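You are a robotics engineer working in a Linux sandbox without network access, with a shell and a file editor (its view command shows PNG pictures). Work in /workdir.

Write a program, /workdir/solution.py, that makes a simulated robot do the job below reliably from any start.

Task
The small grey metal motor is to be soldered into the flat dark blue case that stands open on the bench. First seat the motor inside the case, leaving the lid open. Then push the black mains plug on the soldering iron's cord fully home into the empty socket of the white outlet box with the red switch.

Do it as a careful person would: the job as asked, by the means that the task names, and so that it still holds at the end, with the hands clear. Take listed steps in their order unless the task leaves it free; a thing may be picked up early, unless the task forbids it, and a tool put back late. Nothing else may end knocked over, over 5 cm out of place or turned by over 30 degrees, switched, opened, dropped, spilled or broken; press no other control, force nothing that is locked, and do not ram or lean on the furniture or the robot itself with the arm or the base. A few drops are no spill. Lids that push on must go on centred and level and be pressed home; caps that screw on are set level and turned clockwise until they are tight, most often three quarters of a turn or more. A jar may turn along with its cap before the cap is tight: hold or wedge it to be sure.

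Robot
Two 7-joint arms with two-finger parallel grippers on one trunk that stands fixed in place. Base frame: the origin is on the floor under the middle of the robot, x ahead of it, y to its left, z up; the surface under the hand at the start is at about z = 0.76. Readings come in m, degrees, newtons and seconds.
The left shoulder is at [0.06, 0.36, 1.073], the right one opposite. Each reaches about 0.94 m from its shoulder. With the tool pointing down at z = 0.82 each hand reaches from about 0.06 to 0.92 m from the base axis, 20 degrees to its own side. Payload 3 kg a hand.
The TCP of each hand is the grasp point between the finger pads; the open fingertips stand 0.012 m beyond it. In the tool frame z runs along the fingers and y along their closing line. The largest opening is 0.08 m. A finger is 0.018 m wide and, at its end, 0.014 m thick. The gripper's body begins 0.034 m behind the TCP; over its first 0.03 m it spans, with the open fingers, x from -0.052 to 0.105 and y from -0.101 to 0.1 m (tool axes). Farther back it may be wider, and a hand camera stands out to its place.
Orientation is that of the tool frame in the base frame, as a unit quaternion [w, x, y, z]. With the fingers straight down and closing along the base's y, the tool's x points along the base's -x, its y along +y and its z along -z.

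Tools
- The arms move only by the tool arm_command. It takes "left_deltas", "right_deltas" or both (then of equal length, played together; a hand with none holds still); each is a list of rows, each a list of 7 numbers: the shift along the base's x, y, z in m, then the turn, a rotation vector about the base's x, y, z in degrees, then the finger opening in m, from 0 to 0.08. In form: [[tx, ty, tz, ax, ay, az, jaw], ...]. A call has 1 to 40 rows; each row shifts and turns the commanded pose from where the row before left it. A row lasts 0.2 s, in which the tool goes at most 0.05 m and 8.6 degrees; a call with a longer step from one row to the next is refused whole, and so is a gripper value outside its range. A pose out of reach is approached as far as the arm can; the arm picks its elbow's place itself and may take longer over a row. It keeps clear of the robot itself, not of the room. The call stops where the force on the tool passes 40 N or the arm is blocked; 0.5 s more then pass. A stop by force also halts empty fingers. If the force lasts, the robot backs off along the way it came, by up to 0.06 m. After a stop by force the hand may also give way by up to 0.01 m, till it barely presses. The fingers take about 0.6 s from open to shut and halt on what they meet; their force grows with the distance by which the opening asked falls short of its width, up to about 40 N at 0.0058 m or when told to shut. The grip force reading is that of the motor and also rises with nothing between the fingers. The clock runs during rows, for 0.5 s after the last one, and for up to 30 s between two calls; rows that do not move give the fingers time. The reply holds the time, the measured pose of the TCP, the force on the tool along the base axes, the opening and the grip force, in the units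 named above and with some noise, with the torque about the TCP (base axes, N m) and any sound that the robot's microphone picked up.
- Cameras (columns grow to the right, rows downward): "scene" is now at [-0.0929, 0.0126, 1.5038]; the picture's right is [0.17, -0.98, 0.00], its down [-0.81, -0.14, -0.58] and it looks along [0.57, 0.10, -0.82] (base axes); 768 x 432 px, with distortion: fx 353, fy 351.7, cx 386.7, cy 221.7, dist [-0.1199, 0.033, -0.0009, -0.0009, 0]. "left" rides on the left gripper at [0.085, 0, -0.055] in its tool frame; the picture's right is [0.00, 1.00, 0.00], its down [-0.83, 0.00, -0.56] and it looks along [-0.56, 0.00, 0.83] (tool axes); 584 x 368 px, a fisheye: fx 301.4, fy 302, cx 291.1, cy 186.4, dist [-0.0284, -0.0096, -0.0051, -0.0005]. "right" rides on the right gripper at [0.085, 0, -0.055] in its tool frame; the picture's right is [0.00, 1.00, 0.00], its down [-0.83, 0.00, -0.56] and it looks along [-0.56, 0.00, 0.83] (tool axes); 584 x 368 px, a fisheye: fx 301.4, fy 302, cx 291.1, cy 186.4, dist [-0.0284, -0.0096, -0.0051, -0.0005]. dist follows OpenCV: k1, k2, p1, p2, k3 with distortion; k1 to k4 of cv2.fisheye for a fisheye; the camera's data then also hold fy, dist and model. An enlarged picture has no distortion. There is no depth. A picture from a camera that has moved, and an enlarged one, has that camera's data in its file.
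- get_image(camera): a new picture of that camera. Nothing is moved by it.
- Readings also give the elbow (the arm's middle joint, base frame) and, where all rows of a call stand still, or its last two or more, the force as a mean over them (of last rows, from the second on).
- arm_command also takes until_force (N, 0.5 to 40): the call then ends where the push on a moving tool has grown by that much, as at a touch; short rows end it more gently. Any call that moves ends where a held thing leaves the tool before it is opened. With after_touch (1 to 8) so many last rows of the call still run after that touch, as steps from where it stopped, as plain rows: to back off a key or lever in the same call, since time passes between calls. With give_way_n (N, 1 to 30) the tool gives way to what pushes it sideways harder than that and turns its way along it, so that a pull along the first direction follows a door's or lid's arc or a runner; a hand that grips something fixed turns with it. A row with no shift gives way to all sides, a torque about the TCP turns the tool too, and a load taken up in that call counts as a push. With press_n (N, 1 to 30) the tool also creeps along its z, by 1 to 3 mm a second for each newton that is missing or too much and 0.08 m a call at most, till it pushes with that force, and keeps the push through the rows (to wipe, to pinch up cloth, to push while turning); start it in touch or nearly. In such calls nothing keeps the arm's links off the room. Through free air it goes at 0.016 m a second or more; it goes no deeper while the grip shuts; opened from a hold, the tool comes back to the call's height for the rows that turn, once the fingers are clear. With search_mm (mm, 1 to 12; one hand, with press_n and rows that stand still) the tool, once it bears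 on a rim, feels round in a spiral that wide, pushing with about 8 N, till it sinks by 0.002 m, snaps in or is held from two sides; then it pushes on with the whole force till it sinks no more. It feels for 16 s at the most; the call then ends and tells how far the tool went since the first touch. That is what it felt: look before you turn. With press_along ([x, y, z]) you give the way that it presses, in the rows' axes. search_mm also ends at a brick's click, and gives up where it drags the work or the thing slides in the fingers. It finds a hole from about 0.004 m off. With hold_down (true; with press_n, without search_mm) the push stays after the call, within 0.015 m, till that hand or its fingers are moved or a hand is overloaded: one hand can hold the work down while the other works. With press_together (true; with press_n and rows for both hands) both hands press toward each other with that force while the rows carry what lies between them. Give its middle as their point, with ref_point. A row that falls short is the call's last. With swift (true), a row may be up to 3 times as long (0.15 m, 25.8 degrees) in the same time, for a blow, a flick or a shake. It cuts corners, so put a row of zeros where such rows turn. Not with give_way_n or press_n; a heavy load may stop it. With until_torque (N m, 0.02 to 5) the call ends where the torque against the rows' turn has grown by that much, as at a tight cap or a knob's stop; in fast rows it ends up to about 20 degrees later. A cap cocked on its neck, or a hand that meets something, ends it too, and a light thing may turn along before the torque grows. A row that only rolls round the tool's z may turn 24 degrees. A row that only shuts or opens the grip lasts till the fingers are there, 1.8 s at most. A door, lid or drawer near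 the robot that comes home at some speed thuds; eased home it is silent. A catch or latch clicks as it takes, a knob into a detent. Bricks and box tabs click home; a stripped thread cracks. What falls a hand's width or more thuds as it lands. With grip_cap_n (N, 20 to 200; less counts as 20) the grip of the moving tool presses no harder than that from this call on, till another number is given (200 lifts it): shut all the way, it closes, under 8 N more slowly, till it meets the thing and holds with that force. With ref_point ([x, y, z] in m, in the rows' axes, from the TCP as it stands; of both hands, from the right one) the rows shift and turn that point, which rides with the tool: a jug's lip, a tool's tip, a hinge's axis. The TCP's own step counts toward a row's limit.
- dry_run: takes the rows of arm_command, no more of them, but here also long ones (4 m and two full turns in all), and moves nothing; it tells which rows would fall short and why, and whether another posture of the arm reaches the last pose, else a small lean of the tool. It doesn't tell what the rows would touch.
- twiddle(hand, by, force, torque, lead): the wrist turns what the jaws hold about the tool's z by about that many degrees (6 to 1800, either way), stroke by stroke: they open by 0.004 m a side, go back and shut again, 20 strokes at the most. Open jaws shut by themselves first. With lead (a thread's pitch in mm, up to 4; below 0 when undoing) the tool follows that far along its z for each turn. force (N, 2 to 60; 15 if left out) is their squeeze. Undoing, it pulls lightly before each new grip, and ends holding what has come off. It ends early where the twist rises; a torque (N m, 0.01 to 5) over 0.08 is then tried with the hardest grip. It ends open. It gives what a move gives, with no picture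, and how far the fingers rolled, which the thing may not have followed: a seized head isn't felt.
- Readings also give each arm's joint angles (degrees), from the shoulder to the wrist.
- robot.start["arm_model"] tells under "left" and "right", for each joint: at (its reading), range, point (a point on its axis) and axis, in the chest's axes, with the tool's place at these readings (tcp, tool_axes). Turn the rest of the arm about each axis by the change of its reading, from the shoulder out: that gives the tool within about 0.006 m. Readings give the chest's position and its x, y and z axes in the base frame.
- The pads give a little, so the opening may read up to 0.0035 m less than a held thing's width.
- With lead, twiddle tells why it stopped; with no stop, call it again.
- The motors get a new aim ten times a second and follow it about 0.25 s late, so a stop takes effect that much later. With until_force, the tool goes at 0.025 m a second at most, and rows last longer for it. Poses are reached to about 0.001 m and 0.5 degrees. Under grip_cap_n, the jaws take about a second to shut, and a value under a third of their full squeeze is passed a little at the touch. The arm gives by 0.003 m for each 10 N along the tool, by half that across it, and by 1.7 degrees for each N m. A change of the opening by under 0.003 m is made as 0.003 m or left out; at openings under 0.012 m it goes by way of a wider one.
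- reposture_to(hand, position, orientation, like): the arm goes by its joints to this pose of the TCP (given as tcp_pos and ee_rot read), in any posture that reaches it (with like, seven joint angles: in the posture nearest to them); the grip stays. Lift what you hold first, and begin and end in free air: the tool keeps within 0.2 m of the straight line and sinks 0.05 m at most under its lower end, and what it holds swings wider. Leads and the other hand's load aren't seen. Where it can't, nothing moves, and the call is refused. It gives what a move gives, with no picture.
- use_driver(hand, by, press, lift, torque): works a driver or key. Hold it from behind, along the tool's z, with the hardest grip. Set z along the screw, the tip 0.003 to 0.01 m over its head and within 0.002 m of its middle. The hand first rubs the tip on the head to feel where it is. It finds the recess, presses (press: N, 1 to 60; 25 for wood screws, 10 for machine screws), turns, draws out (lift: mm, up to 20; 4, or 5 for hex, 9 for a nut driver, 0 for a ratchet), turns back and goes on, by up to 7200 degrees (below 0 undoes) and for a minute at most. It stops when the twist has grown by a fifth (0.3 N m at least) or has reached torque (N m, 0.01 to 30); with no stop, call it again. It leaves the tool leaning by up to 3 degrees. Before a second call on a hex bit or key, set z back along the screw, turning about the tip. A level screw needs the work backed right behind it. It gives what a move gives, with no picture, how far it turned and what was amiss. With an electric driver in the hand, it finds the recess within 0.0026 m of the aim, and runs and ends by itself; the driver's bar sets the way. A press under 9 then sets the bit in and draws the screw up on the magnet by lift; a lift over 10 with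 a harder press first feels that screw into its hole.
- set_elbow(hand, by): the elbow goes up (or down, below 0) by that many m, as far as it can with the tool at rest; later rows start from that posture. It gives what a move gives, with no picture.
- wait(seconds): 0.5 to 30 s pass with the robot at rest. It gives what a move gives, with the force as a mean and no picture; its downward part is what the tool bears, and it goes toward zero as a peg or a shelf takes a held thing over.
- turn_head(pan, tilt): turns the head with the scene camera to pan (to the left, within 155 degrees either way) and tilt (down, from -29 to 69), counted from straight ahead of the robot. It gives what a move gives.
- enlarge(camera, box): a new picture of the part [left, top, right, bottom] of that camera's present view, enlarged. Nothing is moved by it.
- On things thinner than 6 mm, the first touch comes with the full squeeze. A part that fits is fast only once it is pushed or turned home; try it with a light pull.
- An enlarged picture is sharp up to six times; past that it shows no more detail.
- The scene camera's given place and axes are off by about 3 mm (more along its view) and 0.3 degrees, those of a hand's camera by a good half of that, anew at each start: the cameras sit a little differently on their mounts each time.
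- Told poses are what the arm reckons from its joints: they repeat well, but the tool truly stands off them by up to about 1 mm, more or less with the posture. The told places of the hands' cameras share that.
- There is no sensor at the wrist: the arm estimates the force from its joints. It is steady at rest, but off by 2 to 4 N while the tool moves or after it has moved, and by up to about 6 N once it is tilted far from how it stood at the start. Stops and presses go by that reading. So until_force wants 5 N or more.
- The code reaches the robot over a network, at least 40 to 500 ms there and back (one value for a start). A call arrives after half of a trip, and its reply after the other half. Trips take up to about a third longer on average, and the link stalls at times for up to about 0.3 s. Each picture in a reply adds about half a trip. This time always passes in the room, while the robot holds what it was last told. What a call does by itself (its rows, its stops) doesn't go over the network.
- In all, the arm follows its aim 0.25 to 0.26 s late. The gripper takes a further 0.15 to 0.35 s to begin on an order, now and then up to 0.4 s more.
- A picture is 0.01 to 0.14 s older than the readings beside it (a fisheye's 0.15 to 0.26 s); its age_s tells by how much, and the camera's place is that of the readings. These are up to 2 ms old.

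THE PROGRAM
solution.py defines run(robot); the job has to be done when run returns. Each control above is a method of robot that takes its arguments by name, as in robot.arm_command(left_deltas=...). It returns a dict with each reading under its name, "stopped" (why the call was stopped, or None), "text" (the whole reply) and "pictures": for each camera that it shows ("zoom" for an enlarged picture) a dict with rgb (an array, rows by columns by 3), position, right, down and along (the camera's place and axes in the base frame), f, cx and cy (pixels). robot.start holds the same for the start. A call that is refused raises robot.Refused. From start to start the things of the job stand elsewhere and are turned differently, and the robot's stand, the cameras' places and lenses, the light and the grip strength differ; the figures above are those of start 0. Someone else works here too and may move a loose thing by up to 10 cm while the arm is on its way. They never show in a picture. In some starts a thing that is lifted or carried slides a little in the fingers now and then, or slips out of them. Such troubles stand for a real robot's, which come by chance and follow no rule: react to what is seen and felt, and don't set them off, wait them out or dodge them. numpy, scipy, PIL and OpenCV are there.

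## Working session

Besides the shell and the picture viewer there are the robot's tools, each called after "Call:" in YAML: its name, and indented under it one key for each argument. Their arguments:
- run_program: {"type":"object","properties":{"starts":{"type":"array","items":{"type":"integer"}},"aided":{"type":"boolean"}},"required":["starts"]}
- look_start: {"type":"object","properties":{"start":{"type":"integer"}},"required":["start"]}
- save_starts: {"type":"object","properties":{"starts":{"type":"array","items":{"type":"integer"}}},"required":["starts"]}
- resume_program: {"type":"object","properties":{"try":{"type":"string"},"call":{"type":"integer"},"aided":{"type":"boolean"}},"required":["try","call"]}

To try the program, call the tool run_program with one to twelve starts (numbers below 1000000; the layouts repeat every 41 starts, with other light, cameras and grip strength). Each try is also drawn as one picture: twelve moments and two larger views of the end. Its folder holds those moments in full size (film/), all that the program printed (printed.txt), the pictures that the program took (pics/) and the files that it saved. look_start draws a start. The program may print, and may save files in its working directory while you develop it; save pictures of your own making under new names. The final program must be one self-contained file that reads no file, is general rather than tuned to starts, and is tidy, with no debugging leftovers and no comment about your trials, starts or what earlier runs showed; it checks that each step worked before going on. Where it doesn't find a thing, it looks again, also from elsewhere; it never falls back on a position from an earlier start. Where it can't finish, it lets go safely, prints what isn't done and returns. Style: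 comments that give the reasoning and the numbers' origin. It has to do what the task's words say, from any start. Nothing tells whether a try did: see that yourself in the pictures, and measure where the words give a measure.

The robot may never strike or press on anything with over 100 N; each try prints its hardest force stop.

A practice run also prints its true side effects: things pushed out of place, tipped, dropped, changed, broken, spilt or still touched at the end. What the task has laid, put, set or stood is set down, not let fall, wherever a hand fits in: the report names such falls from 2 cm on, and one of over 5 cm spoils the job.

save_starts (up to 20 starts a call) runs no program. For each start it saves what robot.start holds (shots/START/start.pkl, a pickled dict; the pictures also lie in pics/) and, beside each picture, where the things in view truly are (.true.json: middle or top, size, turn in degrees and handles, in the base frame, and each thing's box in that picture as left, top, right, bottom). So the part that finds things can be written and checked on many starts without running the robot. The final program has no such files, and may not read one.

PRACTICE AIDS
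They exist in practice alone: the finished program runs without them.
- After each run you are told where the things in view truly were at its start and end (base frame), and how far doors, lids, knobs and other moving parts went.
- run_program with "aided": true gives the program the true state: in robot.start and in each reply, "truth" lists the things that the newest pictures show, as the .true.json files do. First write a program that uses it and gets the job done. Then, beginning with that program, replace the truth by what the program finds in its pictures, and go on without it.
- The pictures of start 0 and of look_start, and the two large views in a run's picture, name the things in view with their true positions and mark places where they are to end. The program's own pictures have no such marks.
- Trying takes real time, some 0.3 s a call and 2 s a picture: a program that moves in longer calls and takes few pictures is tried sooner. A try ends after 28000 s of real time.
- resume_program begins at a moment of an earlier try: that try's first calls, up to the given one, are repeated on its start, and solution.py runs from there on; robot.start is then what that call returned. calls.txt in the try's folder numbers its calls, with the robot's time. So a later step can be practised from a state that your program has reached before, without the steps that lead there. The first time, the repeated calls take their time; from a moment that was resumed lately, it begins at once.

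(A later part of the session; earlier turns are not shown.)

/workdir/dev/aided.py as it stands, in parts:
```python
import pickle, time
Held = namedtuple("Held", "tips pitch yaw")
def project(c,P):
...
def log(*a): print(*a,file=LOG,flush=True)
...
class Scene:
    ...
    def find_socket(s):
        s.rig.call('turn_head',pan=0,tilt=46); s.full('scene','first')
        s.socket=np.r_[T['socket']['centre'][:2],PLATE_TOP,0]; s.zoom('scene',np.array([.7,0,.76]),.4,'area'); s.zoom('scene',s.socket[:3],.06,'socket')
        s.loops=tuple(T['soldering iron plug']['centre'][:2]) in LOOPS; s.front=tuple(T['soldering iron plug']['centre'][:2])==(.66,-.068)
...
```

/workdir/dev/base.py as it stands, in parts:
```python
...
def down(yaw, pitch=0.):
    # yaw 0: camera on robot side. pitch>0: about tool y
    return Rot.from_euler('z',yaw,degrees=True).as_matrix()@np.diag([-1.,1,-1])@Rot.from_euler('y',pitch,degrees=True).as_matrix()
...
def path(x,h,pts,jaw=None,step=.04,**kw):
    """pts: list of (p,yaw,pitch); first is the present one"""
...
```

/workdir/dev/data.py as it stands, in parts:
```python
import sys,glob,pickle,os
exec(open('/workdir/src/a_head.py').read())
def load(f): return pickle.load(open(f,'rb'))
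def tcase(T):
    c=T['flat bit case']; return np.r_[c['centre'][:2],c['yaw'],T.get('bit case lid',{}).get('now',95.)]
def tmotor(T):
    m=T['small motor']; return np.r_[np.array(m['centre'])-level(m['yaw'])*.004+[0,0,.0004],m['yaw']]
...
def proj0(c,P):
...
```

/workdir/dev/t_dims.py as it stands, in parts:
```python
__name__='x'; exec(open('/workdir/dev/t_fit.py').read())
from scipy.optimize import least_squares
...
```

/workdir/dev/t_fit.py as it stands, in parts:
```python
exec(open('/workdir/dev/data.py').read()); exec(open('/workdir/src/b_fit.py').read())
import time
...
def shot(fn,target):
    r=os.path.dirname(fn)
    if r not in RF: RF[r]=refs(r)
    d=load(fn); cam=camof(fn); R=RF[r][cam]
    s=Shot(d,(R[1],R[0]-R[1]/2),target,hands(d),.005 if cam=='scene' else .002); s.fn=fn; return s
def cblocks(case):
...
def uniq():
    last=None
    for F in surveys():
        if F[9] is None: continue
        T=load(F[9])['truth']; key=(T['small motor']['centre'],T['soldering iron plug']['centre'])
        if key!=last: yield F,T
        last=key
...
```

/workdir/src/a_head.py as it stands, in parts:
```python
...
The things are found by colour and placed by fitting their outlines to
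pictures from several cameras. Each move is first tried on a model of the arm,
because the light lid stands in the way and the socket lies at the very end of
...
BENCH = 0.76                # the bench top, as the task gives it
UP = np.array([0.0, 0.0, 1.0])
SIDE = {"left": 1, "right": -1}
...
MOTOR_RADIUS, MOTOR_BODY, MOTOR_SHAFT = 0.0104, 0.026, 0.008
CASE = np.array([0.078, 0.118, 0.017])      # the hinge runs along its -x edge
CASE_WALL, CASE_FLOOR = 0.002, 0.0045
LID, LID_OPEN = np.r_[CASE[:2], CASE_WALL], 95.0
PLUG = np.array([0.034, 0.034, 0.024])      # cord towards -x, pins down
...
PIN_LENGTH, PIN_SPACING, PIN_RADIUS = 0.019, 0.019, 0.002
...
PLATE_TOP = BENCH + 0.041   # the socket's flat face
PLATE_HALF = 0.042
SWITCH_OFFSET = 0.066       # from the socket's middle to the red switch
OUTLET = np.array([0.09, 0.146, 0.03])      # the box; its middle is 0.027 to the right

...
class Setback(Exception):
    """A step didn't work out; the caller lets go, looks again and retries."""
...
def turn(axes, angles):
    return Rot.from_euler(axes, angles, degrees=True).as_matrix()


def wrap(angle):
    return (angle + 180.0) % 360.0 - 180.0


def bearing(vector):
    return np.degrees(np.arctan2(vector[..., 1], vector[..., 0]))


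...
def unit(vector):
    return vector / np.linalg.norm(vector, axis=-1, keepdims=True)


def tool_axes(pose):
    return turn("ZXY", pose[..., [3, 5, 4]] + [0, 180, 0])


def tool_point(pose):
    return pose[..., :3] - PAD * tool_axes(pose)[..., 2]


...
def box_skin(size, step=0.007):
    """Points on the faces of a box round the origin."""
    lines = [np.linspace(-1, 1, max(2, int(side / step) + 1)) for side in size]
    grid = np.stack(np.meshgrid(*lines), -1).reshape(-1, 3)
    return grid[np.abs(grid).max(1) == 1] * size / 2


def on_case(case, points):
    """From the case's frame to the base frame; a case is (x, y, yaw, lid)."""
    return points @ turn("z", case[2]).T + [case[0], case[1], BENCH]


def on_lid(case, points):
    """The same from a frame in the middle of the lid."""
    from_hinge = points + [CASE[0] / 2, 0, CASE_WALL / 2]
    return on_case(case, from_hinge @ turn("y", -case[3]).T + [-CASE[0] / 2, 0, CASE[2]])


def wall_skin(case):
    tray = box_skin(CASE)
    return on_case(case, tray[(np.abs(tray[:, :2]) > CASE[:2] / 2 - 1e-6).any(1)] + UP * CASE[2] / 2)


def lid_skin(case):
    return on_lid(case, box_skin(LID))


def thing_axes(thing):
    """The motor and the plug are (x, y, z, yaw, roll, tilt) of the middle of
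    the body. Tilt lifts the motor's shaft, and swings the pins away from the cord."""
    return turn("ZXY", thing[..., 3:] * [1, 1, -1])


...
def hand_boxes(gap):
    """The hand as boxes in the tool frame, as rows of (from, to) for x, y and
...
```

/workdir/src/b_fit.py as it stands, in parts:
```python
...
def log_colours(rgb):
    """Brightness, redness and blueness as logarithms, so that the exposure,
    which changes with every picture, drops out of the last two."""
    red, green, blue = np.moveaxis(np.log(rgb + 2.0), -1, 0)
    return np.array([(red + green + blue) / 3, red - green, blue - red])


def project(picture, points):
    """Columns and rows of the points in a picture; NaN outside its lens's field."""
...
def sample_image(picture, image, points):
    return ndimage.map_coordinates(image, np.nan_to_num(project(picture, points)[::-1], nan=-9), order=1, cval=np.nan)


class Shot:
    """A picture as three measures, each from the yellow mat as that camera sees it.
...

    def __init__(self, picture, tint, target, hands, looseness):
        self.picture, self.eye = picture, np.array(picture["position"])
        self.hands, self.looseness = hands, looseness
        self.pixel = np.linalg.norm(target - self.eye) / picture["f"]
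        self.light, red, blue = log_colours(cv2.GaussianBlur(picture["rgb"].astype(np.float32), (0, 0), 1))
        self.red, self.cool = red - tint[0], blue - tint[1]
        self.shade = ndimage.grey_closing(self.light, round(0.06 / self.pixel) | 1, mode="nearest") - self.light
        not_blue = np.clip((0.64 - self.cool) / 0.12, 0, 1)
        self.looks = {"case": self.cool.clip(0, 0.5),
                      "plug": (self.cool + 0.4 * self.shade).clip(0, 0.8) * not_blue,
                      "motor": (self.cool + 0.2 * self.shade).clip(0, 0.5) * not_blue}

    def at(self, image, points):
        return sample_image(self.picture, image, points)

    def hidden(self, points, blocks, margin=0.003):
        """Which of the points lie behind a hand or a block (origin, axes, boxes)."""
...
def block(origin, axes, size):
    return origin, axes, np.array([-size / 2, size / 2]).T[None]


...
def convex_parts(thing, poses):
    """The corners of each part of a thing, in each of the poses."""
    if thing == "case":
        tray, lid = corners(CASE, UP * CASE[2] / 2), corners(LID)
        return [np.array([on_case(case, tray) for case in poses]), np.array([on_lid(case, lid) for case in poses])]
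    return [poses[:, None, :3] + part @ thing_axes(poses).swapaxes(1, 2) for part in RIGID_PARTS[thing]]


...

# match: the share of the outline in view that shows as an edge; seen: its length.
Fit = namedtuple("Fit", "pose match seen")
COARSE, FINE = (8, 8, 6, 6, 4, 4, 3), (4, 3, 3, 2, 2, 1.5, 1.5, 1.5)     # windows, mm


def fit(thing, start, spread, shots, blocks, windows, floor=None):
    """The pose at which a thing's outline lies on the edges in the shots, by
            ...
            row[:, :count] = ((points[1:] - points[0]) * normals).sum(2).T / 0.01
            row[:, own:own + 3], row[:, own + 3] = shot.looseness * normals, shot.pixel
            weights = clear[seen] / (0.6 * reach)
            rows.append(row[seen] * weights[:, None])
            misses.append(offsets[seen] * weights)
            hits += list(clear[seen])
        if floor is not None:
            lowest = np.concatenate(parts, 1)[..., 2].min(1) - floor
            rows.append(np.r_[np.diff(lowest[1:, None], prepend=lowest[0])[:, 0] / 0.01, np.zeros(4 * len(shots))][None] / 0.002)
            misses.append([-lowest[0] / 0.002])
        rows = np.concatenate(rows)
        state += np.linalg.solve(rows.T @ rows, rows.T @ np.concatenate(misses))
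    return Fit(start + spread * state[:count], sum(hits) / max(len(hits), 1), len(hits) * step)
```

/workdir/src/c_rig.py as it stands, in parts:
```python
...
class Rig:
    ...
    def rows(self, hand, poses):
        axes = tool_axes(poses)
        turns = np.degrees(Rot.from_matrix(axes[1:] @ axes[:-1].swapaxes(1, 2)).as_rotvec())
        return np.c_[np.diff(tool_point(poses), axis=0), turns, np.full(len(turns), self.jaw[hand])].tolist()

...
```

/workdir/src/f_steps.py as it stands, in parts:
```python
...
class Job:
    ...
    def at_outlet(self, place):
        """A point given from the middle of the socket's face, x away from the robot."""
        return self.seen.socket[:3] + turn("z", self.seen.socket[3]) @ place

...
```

```bash
cd /workdir && cat > src/d_scene.py <<'E'
# --------------------------------------------------------------- the scene

# How the plug sits in the hand: its pins' tips in the tool frame, from the
# pads, and the hand's pitch at which the pins point straight down.
Held = namedtuple("Held", "tips pitch")

# How far off a first guess may be, and how much of a thing's outline must
# show. True fits match by 0.65 to 0.95, others by under 0.5; only the motor
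# in the case is fainter, as it mirrors the blue.
SPREAD = {"case": np.array([0.03, 0.03, 20, 10]),
          "motor": np.array([0.01, 0.01, 0.01, 40, 0.01, 6]),
          "plug": np.array([0.01, 0.01, 0.01, 30, 12, 12])}
GOOD_MATCH, FAINT_MATCH = 0.55, 0.33
# The ways to lie, as (roll, tilt): on the pins, leaning, on each face.
POSTURES = {"motor": [(0, 0), (0, 90)],
            "plug": [(0, 0), (0, -50), (0, 30), (0, -90), (90, 0), (-90, 0), (180, 0)]}


def grid(low, high, step, z):
    xs, ys = (np.arange(a, b, step) for a, b in zip(low, high))
    return np.stack(np.meshgrid(xs, ys, [z], indexing="ij"), -1)[:, :, 0]


def peaks(score, spots, count):
    tops = (score == ndimage.maximum_filter(score, 9)) & (score > 0)
    return spots[tops][np.argsort(-score[tops])[:count]]


def mat_tint(picture):
    """The mat's redness and blueness: it is the bright part of the bench."""
    spots = grid((0.3, -0.3), (0.9, 0.3), 0.005, BENCH)
    colours = np.array([sample_image(picture, image, spots) for image in log_colours(picture["rgb"])])
    return np.median(colours[1:, colours[0] > np.nanpercentile(colours[0], 65)], axis=1)


def find_holes(shot, near, reach):
    """The socket (x, y, z, yaw) and the spacing that its two holes seem to have,
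    or None. On a map of the plate they are round dark spots 5.4 mm wide."""
    cell = 0.00025
    spots = grid(near[:2] - reach, near[:2] + reach, cell, PLATE_TOP)
    light = np.nan_to_num(shot.at(shot.light, spots), nan=9)
    dark = ndimage.grey_closing(light, round(0.009 / cell) | 1) - light > 0.5
    _, _, boxes, middles = cv2.connectedComponentsWithStats(dark.astype(np.uint8))
    sides, filled = boxes[:, 2:4] * cell, boxes[:, 4] / boxes[:, 2:4].prod(1)
    holes = spots[0, 0, :2] + cell * middles[((sides > 0.0035) & (sides < 0.009)).all(1) & (filled > 0.6), ::-1]
    for a, b in itertools.permutations(holes, 2):
        if b[1] > a[1] and abs(np.linalg.norm(b - a) - PIN_SPACING) < 0.002:
            return np.r_[(a + b) / 2, PLATE_TOP, bearing(b - a) - 90], np.linalg.norm(b - a)
    return None


class Scene:
    """What the cameras tell of the bench."""

    def __init__(self, rig):
        self.rig, self.tints, self.close_shots = rig, {}, {}
        self.socket = self.case = self.motor = self.plug = None
        self.cord = self.clutter = np.zeros((0, 3))

    # ---- taking pictures

    def shot(self, camera, picture, target):
        """The task puts the head's camera 3 mm and 0.3 degrees off, a hand's half that."""
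        if camera not in self.tints:
            self.tints[camera] = mat_tint(picture)
        poses = {hand: self.rig.pose(hand) for hand in SIDE}
        hands = [(tool_point(pose), tool_axes(pose), hand_boxes(self.rig.gap(hand))) for hand, pose in poses.items()]
        return Shot(camera, picture, self.tints[camera], target, hands, 0.005 if camera == "scene" else 0.002)

    def look(self, camera, target):
        return self.shot(camera, self.rig.picture(camera), target)

    def enlarge(self, shot, target, radius):
        """What lies round the target, enlarged; the shot itself if it isn't in it."""
        size, middle = np.array(shot.light.shape[::-1]) - 1, project(shot.picture, target)
        if not ((middle > 0) & (middle < size)).all():
            return shot
        half = np.minimum(max(40, shot.picture["f"] * radius / np.linalg.norm(target - shot.eye)), size / 2)
        middle = np.clip(middle, half, size - half)
        box = np.r_[middle - half, middle + half].astype(int).tolist()
        return self.shot(shot.camera, self.rig.call("enlarge", camera=shot.camera, box=box)["pictures"]["zoom"], target)

    # ---- what is known to stand on the bench

    def at_outlet(self, place):
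        """A point given from the middle of the socket's face, x away from the robot."""
        return self.socket[:3] + np.array(place) @ turn("z", self.socket[3]).T

    def in_case(self, point):
        return (np.abs((point[:3] - on_case(self.case, np.zeros(3))) @ turn("z", self.case[2]))[:2] < CASE[:2] / 2).all()

    def floor(self, point):
        if np.abs(point[:2] - self.socket[:2]).max() < PLATE_HALF:
            return PLATE_TOP
        return BENCH + CASE_FLOOR * self.in_case(point)

    def blocks(self, thing):
        """What may hide a thing; the things are found in this order."""
        if thing == "case":
            return []
        case, axes = self.case, turn("z", self.case[2])
        blocks = [block(on_lid(case, np.zeros(3)), axes @ turn("y", -case[3]), LID)]
        for outward in np.r_[np.eye(3)[:2], -np.eye(3)[:2]]:
            blocks.append(block(on_case(case, (outward + UP) * CASE / 2), axes, CASE * (outward == 0)))
        if thing != "plug" and self.plug is not None:
            blocks.append(block(self.plug[:3], thing_axes(self.plug), PLUG))
        return blocks

    def obstacles(self, *extras, lid=True):
        """Points on the case, on the outlet, and on the extras that are named."""
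        points = [wall_skin(self.case), self.at_outlet(box_skin(OUTLET, 0.01) + OUTLET_MIDDLE)]
        points += [lid_skin(self.case)] * lid
        for name in extras:
            thing = getattr(self, name)
            if name in ("cord", "clutter"):
                points.append(thing)
            elif thing is not None:
                points.append(thing[:3] + box_skin(PLUG if name == "plug" else MOTOR) @ thing_axes(thing).T)
        return np.concatenate(points)

    # ---- finding things

    def find_socket(self):
        """The red switch is red with white round it; the holes lie next to it."""
        spots = grid((0.5, -0.6), (1.15, 0.6), 0.003, PLATE_TOP)
        for pan in (0, -20, 20):
            self.rig.call("turn_head", pan=pan, tilt=46)
            whole = self.look("scene", np.array([0.85, 0, PLATE_TOP]))
            white = (np.abs(whole.cool - 0.27) < 0.15) & (whole.light > np.median(whole.light))
            red, white = (np.nan_to_num(whole.at(image * 1.0, spots)) for image in (whole.red > 0.5, white))
            for switch in peaks(ndimage.gaussian_filter(red, 1.5) * ndimage.gaussian_filter(white, 6), spots, 4):
                found = find_holes(self.enlarge(whole, switch, 0.08), switch, SWITCH_OFFSET + 0.03)
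                if found and abs(np.linalg.norm(found[0][:3] - switch) - SWITCH_OFFSET) < 0.015:
                    self.socket = found[0]
                    return
        raise Setback("the outlet isn't to be seen")

    def likely_places(self, thing, shots):
        """Where the shots agree on a blot of the thing's colour and size."""
        radius, height = {"case": (0.045, 0.012), "plug": (0.018, 0.026), "motor": (0.011, 0.012)}[thing]
        spots = grid((0.25, -0.45), (self.socket[0] + 0.08, 0.45), 0.003, BENCH + height)
        total, views = np.zeros((2, *spots.shape[:2]))
        for shot in shots:
            values = shot.at((shot.cool > 0.5) * 1.0 if thing == "case" else shot.looks[thing], spots)
            seen = np.isfinite(values) & ~shot.hidden(spots.reshape(-1, 3), self.blocks(thing)).reshape(values.shape)
            total, views = total + np.where(seen, values, 0), views + seen
        inner, outer = (ndimage.gaussian_filter(total / (views + 0.5), share * radius / 0.003) for share in (0.55, 1.3))
        return peaks(inner - outer, spots, 2 if thing == "case" else 6)

    def starts(self, thing, place):
        """Poses to try at a place: each posture at rest there, turned all round."""
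        if thing == "case":
            return [np.r_[place[:2], yaw, lid] for yaw in range(0, 360, 30) for lid in (LID_OPEN, 40)]
        poses = np.array([np.r_[place[:2], 0, yaw, posture] for yaw in range(0, 360, 45) for posture in POSTURES[thing]])
        poses[:, 2] = self.floor(place) - np.concatenate(convex_parts(thing, poses), 1)[..., 2].min(1)
        return poses

    def refit(self, thing, pose, shots, windows):
        floor = None if thing == "case" else self.floor(pose)
        return fit(thing, pose, SPREAD[thing], shots, self.blocks(thing), windows, floor)

    def convincing(self, thing, found):
        faint = thing == "motor" and self.in_case(found.pose)
        return found.seen > 0.06 and found.match > (FAINT_MATCH if faint else GOOD_MATCH)

    def find(self, thing, whole, wide):
        """Try the likely places in the wide shots, then the best in enlarged ones."""
        places = self.likely_places(thing, wide)
        if thing == "case":
            fits = [self.refit(thing, start, wide, BROAD + COARSE) for place in places for start in self.starts(thing, place)]
            found = self.refit(thing, max(fits, key=Fit.worth).pose, wide, COARSE + FINE)
            return found.pose if self.convincing(thing, found) else None
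        rough = [max((self.refit(thing, start, wide, COARSE) for start in self.starts(thing, place)[:16:3]), key=Fit.worth)
                 for place in places]
        for guess in sorted(rough, key=Fit.worth, reverse=True)[:3]:
            close = self.close_shots[thing] = [self.enlarge(shot, guess.pose[:3], 0.06) for shot in whole]
            fits = sorted((self.refit(thing, start, close, COARSE) for start in self.starts(thing, guess.pose)), key=Fit.worth)
            found = max((self.refit(thing, best.pose, close, FINE) for best in fits[-5:]), key=Fit.worth)
            if self.convincing(thing, found):
                return found.pose
        return None

    def survey(self, plug_wanted):
        """Place everything from the head's and both hands' cameras. Returns the
        name of a thing that is needed and wasn't found, or None."""
        middle = np.array([self.socket[0] - 0.3, self.socket[1], BENCH])
        whole = [self.look(camera, middle) for camera in ("scene", *SIDE)]
        wide = [self.enlarge(whole[0], middle, 0.33), *whole[1:]]
        case = self.find("case", whole, wide)
        if case is None:
            return "case"
        self.case = case
        self.plug = self.find("plug", whole, wide)
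        self.motor = self.find("motor", whole, wide)
        return "motor" if self.motor is None else "plug" if plug_wanted and self.plug is None else None


E
python3 - <<'E'
p='/workdir/src/b_fit.py'; s=open(p).read()
s=s.replace('''def __init__(self, picture, tint, target, hands, looseness):
        self.picture, self.eye = picture, np.array(picture["position"])''','''def __init__(self, camera, picture, tint, target, hands, looseness):
        self.camera, self.picture, self.eye = camera, picture, np.array(picture["position"])''')
s=s.replace('''# match: the share of the outline in view that shows as an edge; seen: its length.
Fit = namedtuple("Fit", "pose match seen")
COARSE, FINE = (8, 8, 6, 6, 4, 4, 3), (4, 3, 3, 2, 2, 1.5, 1.5, 1.5)     # windows, mm
''','''class Fit(namedtuple("Fit", "pose match seen")):
    """Seen is the length of outline in view, match the share that shows as an edge."""

    def worth(self):
        return (self.match - 0.3) * np.sqrt(self.seen)


BROAD, COARSE, FINE = (25, 25, 18, 18, 12), (8, 8, 6, 6, 4, 4, 3), (4, 3, 3, 2, 2, 1.5, 1.5, 1.5)     # windows, mm
''')
s=s.replace('''            rows.append(np.r_[np.diff(lowest[1:, None], prepend=lowest[0])[:, 0] / 0.01, np.zeros(4 * len(shots))][None] / 0.002)
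            misses.append([-lowest[0] / 0.002])''','''            leeway = np.hypot(0.0015, max(lowest[0], 0) / 2)       # it may lie on the cord or a rim
            rows.append([np.pad((lowest[1:] - lowest[0]) / 0.01, (0, 4 * len(shots))) / leeway])
            misses.append([-lowest[0] / leeway])''')
s=s.replace("not_blue = np.clip((0.64 - self.cool) / 0.12, 0, 1)","not_blue = np.clip((0.7 - self.cool) / 0.2, 0, 1)")
open(p,'w').write(s)
p='/workdir/src/a_head.py'; s=open(p).read()
s=s.replace("OUTLET = np.array([0.09, 0.146, 0.03])      # the box; its middle is 0.027 to the right","OUTLET, OUTLET_MIDDLE = np.array([0.09, 0.146, 0.03]), (0, -0.027, -0.026)      # from the socket")
s=s.replace("CASE = np.array","MOTOR = np.array([MOTOR_BODY, 2 * MOTOR_RADIUS, 2 * MOTOR_RADIUS])\nCASE = np.array",1)
open(p,'w').write(s)
p='/workdir/dev/t_fit.py'; s=open(p).read().replace("s=Shot(d,","s=Shot(cam,d,"); open(p,'w').write(s)
E
cat > dev/t_scene.py <<'E'
MAIN=__name__; __name__='x'; exec(open('/workdir/dev/t_fit.py').read()); exec(open('/workdir/src/d_scene.py').read())
class FR:
    def __init__(s,F): s.F=[load(f) for f in F]; s.N=[os.path.basename(f) for f in F]; s.d=s.F[0]; s.miss=0; s.jaw=s.d['jaw']
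    def pose(s,h): return s.d['poses'][h]
    def gap(s,h): return s.d['gaps'][h]
    def picture(s,cam):
        s.last=getattr(s,'last',{}); s.last[cam]=[d for d,n in zip(s.F,s.N) if f'{cam}_full' in n][0]; return s.last[cam]
    def call(s,c,**kw):
        if c!='enlarge': return
        b=np.array(kw['box']); full=s.last[kw['camera']]; mid=(b[:2]+b[2:])/2; best=None
        for d,n in zip(s.F,s.N):
            if kw['camera'] in n and 'full' not in n and (('area' in n)==(b[2]-b[0]>150 and kw['camera']=='scene')):
                e=np.linalg.norm(proj0(full,d['position']+d['along'])[0]-mid)
                if e<(25 if 'area' not in n else 200) and (best is None or e<best[0]): best=e,d
        if best is None: s.miss+=1
        return {'pictures':{'zoom':best[1] if best else full}}
_conv=Scene.convincing
def conv(s,t,f):
    s.log.append(f'{t[0]}{f.match:.2f}/{f.seen:.2f}'); return _conv(s,t,f)
Scene.convincing=conv
def errs(S,T):
    c=tcase(T); o='case '+(str(np.r_[(S.case-c)[:2]*1e3,wrap(S.case-c)[2:]]) if S.case is not None else 'NONE')
    m=tmotor(T); o+=' motor '+(str(np.r_[(S.motor[:3]-m[:3])*1e3,wrap(S.motor[3]-m[3]),S.motor[5]]) if S.motor is not None else 'NONE')
    t=T['soldering iron plug']
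    if S.plug is None: return o+' plug NONE'
    ax=thing_axes(S.plug)
    return o+f" plug {(S.plug[:3]-ax[:,2]*.0095-t['centre'])*1e3} {np.r_[wrap(S.plug[3]-t['yaw']-90),S.plug[4:]]} t{t['tilt']}"
if MAIN=='__main__':
  for F,T in uniq():
    if sys.argv[1:] and not any(a+'/' in F[0] for a in sys.argv[1:]): continue
    t0=time.time(); S=Scene(FR(F)); S.log=[]; S.socket=np.r_[T['socket']['centre'][:2],PLATE_TOP,0]
    S.survey(True); print(F[0][23:30],errs(S,T),*S.log,f'miss{S.rig.miss} {time.time()-t0:.0f}s',flush=True)
E
python3 dev/t_scene.py
```

```text
1/p004_ case [-0.3 -0.2  0.2  1.5] motor [-1.3  0.9 -1.   1.2  0.6] plug [-1.2 -3.3  0.4] [-3.  -6.  -0.1] t1 c0.71/1.86 p0.84/0.28 m0.96/0.30 miss6 8s
1/p017_ case [-0.4 -0.3  0.2  1.5] motor [  -1.1    0.7   -1.6 -177.8    1.5] plug [-1.  -2.5 -0.3] [-2.2 -1.  -0.5] t1 c0.71/1.86 p0.84/0.28 m0.94/0.31 miss6 8s
1/p033_ case [-0.4 -0.2  0.2  1.5] motor [ -0.7   0.9   1.9  -2.6 -12.2] plug [-1.4 -3.2  0.3] [-2.9 -6.1 -0.6] t1 c0.71/1.86 p0.84/0.28 m0.79/0.31 miss5 8s
12/p004 case [ -1.   -1.7  -0.6 -98.8] motor [-0.2  0.5  0.9 -3.6 -3. ] plug [-1.2  0.4  1.3] [0.5 5.6 1.7] t0 c0.85/1.14 p0.89/0.50 m0.95/0.31 miss6 8s
12/p020 case [-1.  -1.6 -0.5 -0.1] motor [-2.3 -2.9  1.6  5.1 -8.2] plug [-0.9  0.5  1.1] [0.7 4.9 0.8] t0 c0.83/1.63 p0.89/0.50 m0.90/0.20 miss4 8s
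12/p033 case [-1.1 -1.8 -0.5 -0.3] motor [-1.4 -1.3  1.2  5.1 -7.1] plug [ 2.6  1.6 11.6] [-114.5  209.3   -5.9] t50 c0.82/1.63 p0.80/0.42 m0.91/0.20 miss4 7s
12/p046 case [-1.  -1.8 -0.5 -0.3] motor [232.1 358.1  -4.6 -87.5   2.1] plug [15.1  9.9 -0.1] [170.2   2.9 -80.5] t90 c0.83/1.63 p0.84/0.41 m0.94/0.19 miss6 7s
15/p004 case [-0.9 -0.8 -0.3  0.2] motor [0.5 1.7 0.1 0.5 0.9] plug [ 0.3 -4.8  1.5] [ 1.7 17.2 15.6] t12 c0.75/1.81 p0.96/0.23 m0.93/0.21 miss5 7s
15/p020 case [-0.8 -0.7 -0.3  0.1] motor [198.1 309.   -4.  102.   -3.9] plug [-1.2 -3.5  1.1] [-3.5  9.7 22.4] t12 c0.75/1.81 p0.64/0.42 m0.87/0.19 miss5 7s
17/p004 case [-0.6 -0.7  0.3  0.2] motor [ -1.8  -1.3   1.2 176.7   3.8] plug [-1.8 -0.6 -0.1] [0.6 0.7 0.4] t1 c0.68/1.97 p0.89/0.35 m0.97/0.20 miss5 7s
17/p017 case [-0.9 -0.7  0.3  0.3] motor [ -0.8  -1.5   0.5 161.5   5.4] plug [-2.  -0.5 -0.1] [0.7 0.9 0.3] t1 c0.68/1.98 p0.89/0.35 m0.92/0.21 miss5 8s
17/p033 case [-0.9 -0.6  0.3  0.3] motor [152.3 311.1  -4.2 -10.4   2.8] plug [-1.4 -0.2  0.2] [ 0.2  0.3 -0.7] t1 c0.69/1.99 p0.89/0.51 m0.93/0.19 miss5 8s
21/p004 case [ 1.9  0.1  0.2 -0.3] motor [ 0.8 -0.1 -2.5 -5.7 -3.5] plug [ 2.5  0.7 -0.2] [ 0.2 -0.7  3.7] t1 c0.73/1.82 p0.88/0.48 m0.97/0.17 miss6 8s
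21/p020 case [ 1.6  0.1  0.1 -0.4] motor [ 135.8  315.1   -4.1 -145.4    3.2] plug [2.1 0.8 0.1] [-0.6 -1.6  2.4] t1 c0.74/1.82 p0.87/0.48 m0.92/0.19 miss6 8s
23/p004 case [-1.  -0.8  0.2 -0.4] motor [-0.2  0.6 -0.6  0.9 -1.1] plug [ 0.4 -0.5 -0.5] [ 0.1  0.  -2.2] t1 c0.85/1.37 p0.86/0.43 m0.93/0.31 miss3 8s
23/p020 case [-1.3 -0.9  0.2 -0.4] motor [  92.3  298.3   -4.8 -111.4    2.1] plug [ 1.7 -2.3  0.9] [-2.9 -4.9  3.6] t1 c0.84/1.39 p0.90/0.32 m0.92/0.20 miss5 9s
4/p004_ case [-0.9 -1.6  0.4 -0.1] motor [ -2.3  -3.    2.7 105.3  70.5] plug [ 0.8 -3.9 -0.1] [ 2.3 -5.4  6.9] t2 c0.85/1.55 p0.88/0.47 m0.97/0.27 miss6 8s
4/p017_ case [-0.9 -1.8  0.4 -0.1] motor [  -0.8   -2.1   -2.6 -179.4   -1.9] plug [ 0.1 -4.5  0.1] [ 1.4 -8.3  4.3] t2 c0.85/1.55 p0.90/0.46 m0.93/0.30 miss6 8s
4/p030_ case [-0.6 -1.5  0.5 -0. ] motor [ -1.   -2.9  -3.1 179.2   3.4] plug [-0.  -4.2  0.2] [ 0.8 -8.2  3.7] t2 c0.85/1.55 p0.90/0.46 m0.93/0.31 miss6 8s
4/p046_ case [-0.9 -1.7  0.4  0. ] motor [165.1 346.8  -3.9  18.8   0.6] plug [ 0.4 -4.1  0.1] [ 1.8 -6.6  5.6] t2 c0.85/1.55 p0.90/0.47 m0.92/0.20 miss6 8s
4/p072_ case [-0.7 -1.7  0.4 -0. ] motor [ 164.9  347.6   -3.7 -153.9    1.5] plug [ 0.8 -4.4  0.3] [ 3.2 -8.7  7.7] t1 c0.85/1.55 p0.90/0.45 m0.93/0.20 miss6 8s
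4/p085_ case [-0.7 -1.9  0.4 -0. ] motor [ 165.1  347.5   -3.7 -154.7    1.3] plug [ 2.2 -4.7  9.2] [-68.6 193.5   2.8] t50 c0.85/1.55 p0.80/0.49 m0.92/0.20 miss6 8s
4/p098_ case [-0.8 -1.8  0.5 -0.1] motor [ 164.5  347.6   -3.7 -155.8    1.6] plug [ 2.7 -4.6  9.2] [-69.2 196.2   2.5] t50 c0.85/1.55 p0.80/0.49 m0.92/0.20 miss6 8s
6/p004_ case [-0.4  0.7  0.3 -0.2] motor [ 0.2  2.4 -0.7 -4.1  0. ] plug [-0.4  1.3 -0.7] [ 0.1 -0.1  1.5] t0 c0.83/1.57 p0.89/0.48 m0.93/0.27 miss6 8s
6/p020_ case [-0.6  0.6  0.3 -0.2] motor [172.  277.1  -4.6 -76.6   2.1] plug [-0.8  1.3 -0.4] [-0.1 -0.1  1.3] t0 c0.83/1.57 p0.89/0.48 m0.93/0.20 miss6 8s
6/p044_ case [-1.3  0.9  0.4 -0.3] motor [109.7 323.1  -7.  -91.7   3.8] plug [1.4 7.4 2.8] [-34.7  -1.2  36.8] t50 c0.83/1.55 p0.81/0.32 m0.78/0.28 miss6 8s
8/p004_ case [-0.8 -1.1 -0.9  1. ] motor [   0.1   -0.7   -0.7 -179.3    0.8] plug [-0.3 -1.6  0.4] [-1.7  2.3 -3.7] t0 c0.72/1.83 p0.92/0.49 m0.91/0.31 miss6 8s
8/p020_ case [-0.5 -0.7 -0.8  1.1] motor [283.2 327.2  -5.1 -12.   -1.1] plug [-0.8 -0.9  0.4] [-0.7 -1.8 -2. ] t0 c0.72/1.83 p0.93/0.49 m0.93/0.20 miss6 7s
9/p004_ case [ 0.4 -3.   0.5  0.4] motor [ 1.  -0.3 -0.   1.1  1.2] plug [ 0.2 -1.1  1.6] [0.5 9.2 1.9] t0 c0.93/1.28 p0.91/0.49 m0.93/0.31 miss6 8s
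9/p020_ case [ 0.2 -3.1  0.5  0.3] motor [131.  228.7  -4.3 146.    2.8] plug [ 0.1 -2.4  0.7] [0.7 2.4 1.2] t0 c0.93/1.28 p0.91/0.49 m0.95/0.19 miss6 8s
```

```bash
cd /workdir && python3 - <<'E'
exec(open('/workdir/dev/data.py').read())
for n in ('p004_survey_scene_full','p007_area_scene','p008_motor_scene','p005_survey_left_full','p009_motor_left'):
    d=load(f'runs/017_start8/{n}.pkl'); print(n,np.round(d['along'],3),d['cx'],d['cy'],d['f'],type(d['along']),type(d['position']))
E
```

```text
p004_survey_scene_full [ 0.695  0.001 -0.719] 386.7 221.7 344.8 <class 'numpy.ndarray'> <class 'numpy.ndarray'>
p007_area_scene [ 0.695  0.001 -0.719] 444.1 174.8 630.1 <class 'numpy.ndarray'> <class 'numpy.ndarray'>
p008_motor_scene [ 0.695  0.001 -0.719] 766.1 275.6 1843.2 <class 'numpy.ndarray'> <class 'numpy.ndarray'>
p005_survey_left_full [-0.003 -0.563 -0.826] 291.1 186.4 301.4 <class 'numpy.ndarray'> <class 'numpy.ndarray'>
p009_motor_left [-0.003 -0.563 -0.826] -73.2 552.7 1705.6 <class 'numpy.ndarray'> <class 'numpy.ndarray'>
```

```bash
cd /workdir && python3 - <<'E'
p='/workdir/src/b_fit.py'; s=open(p).read()
s=s.replace('''        self.pixel = np.linalg.norm(target - self.eye) / picture["f"]
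''','''        self.pixel = np.linalg.norm(target - self.eye) / picture["f"]       # its size at the target
        if picture.get("model") != "fisheye":
            self.pixel *= max(unit(target - self.eye) @ picture["along"], 0.5) ** 1.5
''')
open(p,'w').write(s)
p='/workdir/dev/t_scene.py'; s=open(p).read()
s=s.replace("d['position']+d['along']","d['position']+d['along']+d['right']*(d['rgb'].shape[1]/2-d['cx'])/d['f']+d['down']*(d['rgb'].shape[0]/2-d['cy'])/d['f']")
open(p,'w').write(s)
E
python3 dev/t_scene.py
```

```text
1/p004_ case [-0.3 -0.2  0.2  1.5] motor [-0.9  0.7 -0.9  0.6  0.1] plug [-0.8 -2.1 -0.7] [ 0.3 -0.8 -0.2] t1 c0.71/1.86 p0.70/0.29 m0.93/0.30 miss0 8s
1/p017_ case [-0.4 -0.3  0.2  1.5] motor [  -0.4    0.2   -1.5 -179.4    1.4] plug [-0.9 -2.1 -0.6] [ 0.3 -0.7 -0. ] t1 c0.71/1.86 p0.69/0.29 m0.88/0.31 miss0 7s
1/p033_ case [-0.4 -0.2  0.2  1.5] motor [ -2.5   0.7   1.6  -1.9 -10.9] plug [-0.9 -2.1 -0.8] [ 0.3 -0.5 -0.1] t1 c0.71/1.86 p0.70/0.29 m0.62/0.31 miss0 8s
12/p004 case [ -1.   -1.7  -0.6 -98.8] motor [-1.4  0.1  0.3  0.7  0.1] plug [-0.4 -0.7  0.5] [ 0.1 -0.6 -0.4] t0 c0.85/1.14 p0.86/0.49 m0.89/0.30 miss0 8s
12/p020 case [-1.  -1.6 -0.5 -0.1] motor [-0.5  0.1  0.5  3.  -5.1] plug [-0.1 -0.6  0.3] [ 0.1 -0.4 -0.4] t0 c0.83/1.63 p0.86/0.49 m0.80/0.26 miss0 8s
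12/p033 case [-1.1 -1.8 -0.5 -0.3] motor [-0.4 -0.2  0.6  3.1 -5.1] plug [-0.8 -0.7  0.1] [ -0.9   0.4 -50.9] t50 c0.82/1.63 p0.71/0.53 m0.80/0.26 miss0 7s
12/p046 case [-1.  -1.8 -0.5 -0.3] motor [232.2 358.   -4.6 -87.4   2.1] plug [0.3 0.3 0. ] [ -0.4   0.2 -91.4] t90 c0.83/1.63 p0.81/0.48 m0.94/0.19 miss3 8s
15/p004 case [-0.9 -0.8 -0.3  0.2] motor [0.4 1.4 0.1 0.9 1.8] plug [-0.6 -2.7 -0.5] [-0.  -0.4 11.6] t12 c0.75/1.81 p0.59/0.43 m0.94/0.21 miss0 8s
15/p020 case [-0.8 -0.7 -0.3  0.1] motor [198.1 309.   -3.9 101.9  -4.1] plug [-0.4 -2.9 -0.4] [-0.  -0.3 11.6] t12 c0.75/1.81 p0.59/0.43 m0.87/0.19 miss3 8s
17/p004 case [-0.6 -0.7  0.3  0.2] motor [-1.6 -0.8  0.6  0.1 -1. ] plug [-1.5 -0.4  0.2] [ 0.1  0.5 -0.8] t1 c0.68/1.97 p0.87/0.51 m0.95/0.20 miss0 8s
17/p017 case [-0.9 -0.7  0.3  0.2] motor [-1.4 -0.9 -0.5  0.5  0.7] plug [-1.7 -0.3  0.1] [ 0.1  0.5 -0.8] t1 c0.68/1.98 p0.87/0.51 m0.94/0.22 miss0 8s
17/p033 case [-0.9 -0.6  0.3  0.3] motor [152.3 311.1  -4.2 -10.4   2.9] plug [-1.6 -0.3  0.1] [ 0.1  0.5 -0.8] t1 c0.69/1.99 p0.87/0.51 m0.93/0.19 miss3 8s
21/p004 case [ 1.9  0.1  0.2 -0.3] motor [  0.7   0.4  -2.1 179.6   0.4] plug [ 1.6  1.  -0.4] [ 0.8 -0.3 -0.2] t1 c0.73/1.82 p0.84/0.47 m0.75/0.19 miss0 8s
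21/p020 case [ 1.6  0.1  0.1 -0.4] motor [ 135.9  315.1   -4.  -145.4    3.2] plug [ 1.3  1.3 -0.4] [ 0.2  0.1 -1. ] t1 c0.74/1.82 p0.87/0.48 m0.92/0.19 miss3 8s
23/p004 case [-1.  -0.8  0.2 -0.4] motor [-0.1  0.4 -0.9  0.4 -0.2] plug [ 0.1  0.2 -0.7] [-0.2 -0.2 -1.1] t1 c0.85/1.37 p0.79/0.50 m0.90/0.31 miss0 8s
23/p020 case [-1.3 -0.9  0.2 -0.4] motor [  92.3  298.3   -4.7 -111.3    2.1] plug [-0.3  0.2 -0.7] [-0.2 -0.1 -1. ] t1 c0.84/1.39 p0.79/0.50 m0.92/0.20 miss3 8s
4/p004_ case [-0.9 -1.6  0.4 -0.1] motor [-0.9 -2.4 -1.6  0.  -0.2] plug [-0.4 -2.6 -1. ] [ 0.4 -0.5 -0.4] t2 c0.85/1.55 p0.81/0.45 m0.91/0.30 miss0 8s
4/p017_ case [-0.9 -1.8  0.4 -0.1] motor [-0.8 -2.1 -2.4 -0.1 -1.1] plug [-0.4 -2.9 -0.9] [ 0.4 -1.1 -0.3] t2 c0.85/1.55 p0.81/0.45 m0.90/0.30 miss0 8s
4/p030_ case [-0.6 -1.5  0.5 -0. ] motor [-1.2 -3.1 -2.1 -0.8 -3. ] plug [-0.  -2.5 -0.9] [ 0.5 -0.5 -0.5] t2 c0.85/1.55 p0.81/0.45 m0.89/0.30 miss0 7s
4/p046_ case [-0.9 -1.7  0.4  0. ] motor [165.1 346.8  -3.9  19.    0.6] plug [-0.4 -2.5 -1. ] [ 0.4 -0.2 -0.6] t2 c0.85/1.55 p0.81/0.45 m0.92/0.20 miss3 7s
4/p072_ case [-0.7 -1.7  0.4 -0. ] motor [ 165.   347.6   -3.7 -153.9    1.5] plug [-0.1 -2.5 -1. ] [ 0.6 -0.2 -0.8] t1 c0.85/1.55 p0.80/0.45 m0.93/0.20 miss3 7s
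4/p085_ case [-0.7 -1.9  0.4 -0. ] motor [165.2 347.6  -3.8  26.4  -0.9] plug [-0.5 -1.8 -1.3] [  1.    0.5 -50.7] t50 c0.85/1.55 p0.68/0.57 m0.93/0.20 miss3 7s
4/p098_ case [-0.8 -1.8  0.5 -0.1] motor [ 164.6  347.6   -3.7 -155.8    1.6] plug [-0.7 -1.4 -1.3] [  0.6  -0.1 -50.9] t50 c0.85/1.55 p0.68/0.57 m0.92/0.20 miss3 7s
6/p004_ case [-0.4  0.7  0.3 -0.2] motor [ 0.2  2.1 -0.5  0.   0.3] plug [ 0.1  1.5 -0.9] [ 0.1  0.5 -0. ] t0 c0.83/1.57 p0.82/0.48 m0.95/0.27 miss0 8s
6/p020_ case [-0.6  0.6  0.3 -0.2] motor [171.9 277.1  -4.6 -76.6   2.1] plug [-0.2  1.5 -0.7] [ 0.1  0.5 -0.1] t0 c0.83/1.57 p0.82/0.48 m0.93/0.20 miss3 8s
6/p044_ case [-1.3  0.9  0.4 -0.3] motor [109.7 323.1  -7.  -91.6   3.8] plug [-2.6  2.  -0.3] [  1.    1.5 -50.1] t50 c0.83/1.55 p0.60/0.40 m0.79/0.28 miss3 7s
8/p004_ case [-0.8 -1.1 -0.9  1. ] motor [ -0.4  -0.1  -0.4 179.1   0.6] plug [-0.9 -0.9  0.3] [-0.2 -1.2 -0.6] t0 c0.72/1.83 p0.83/0.49 m0.77/0.31 miss0 7s
8/p020_ case [-0.5 -0.7 -0.8  1.1] motor [283.3 327.1  -5.2 167.5   0.3] plug [-0.7 -0.8  0.3] [-0.2 -1.3 -0.6] t0 c0.72/1.83 p0.83/0.49 m0.92/0.20 miss3 8s
9/p004_ case [ 0.4 -3.   0.5  0.4] motor [ 1.1 -0.7 -0.1  0.6  1. ] plug [ 0.6 -2.7  0.1] [ 0.  -1.1  0.5] t0 c0.93/1.28 p0.83/0.50 m0.95/0.31 miss0 8s
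9/p020_ case [ 0.2 -3.1  0.5  0.3] motor [131.  228.7  -4.2 146.    2.9] plug [ 0.5 -2.8  0.1] [ 0.  -1.1  0.5] t0 c0.93/1.28 p0.83/0.50 m0.95/0.19 miss3 8s
```

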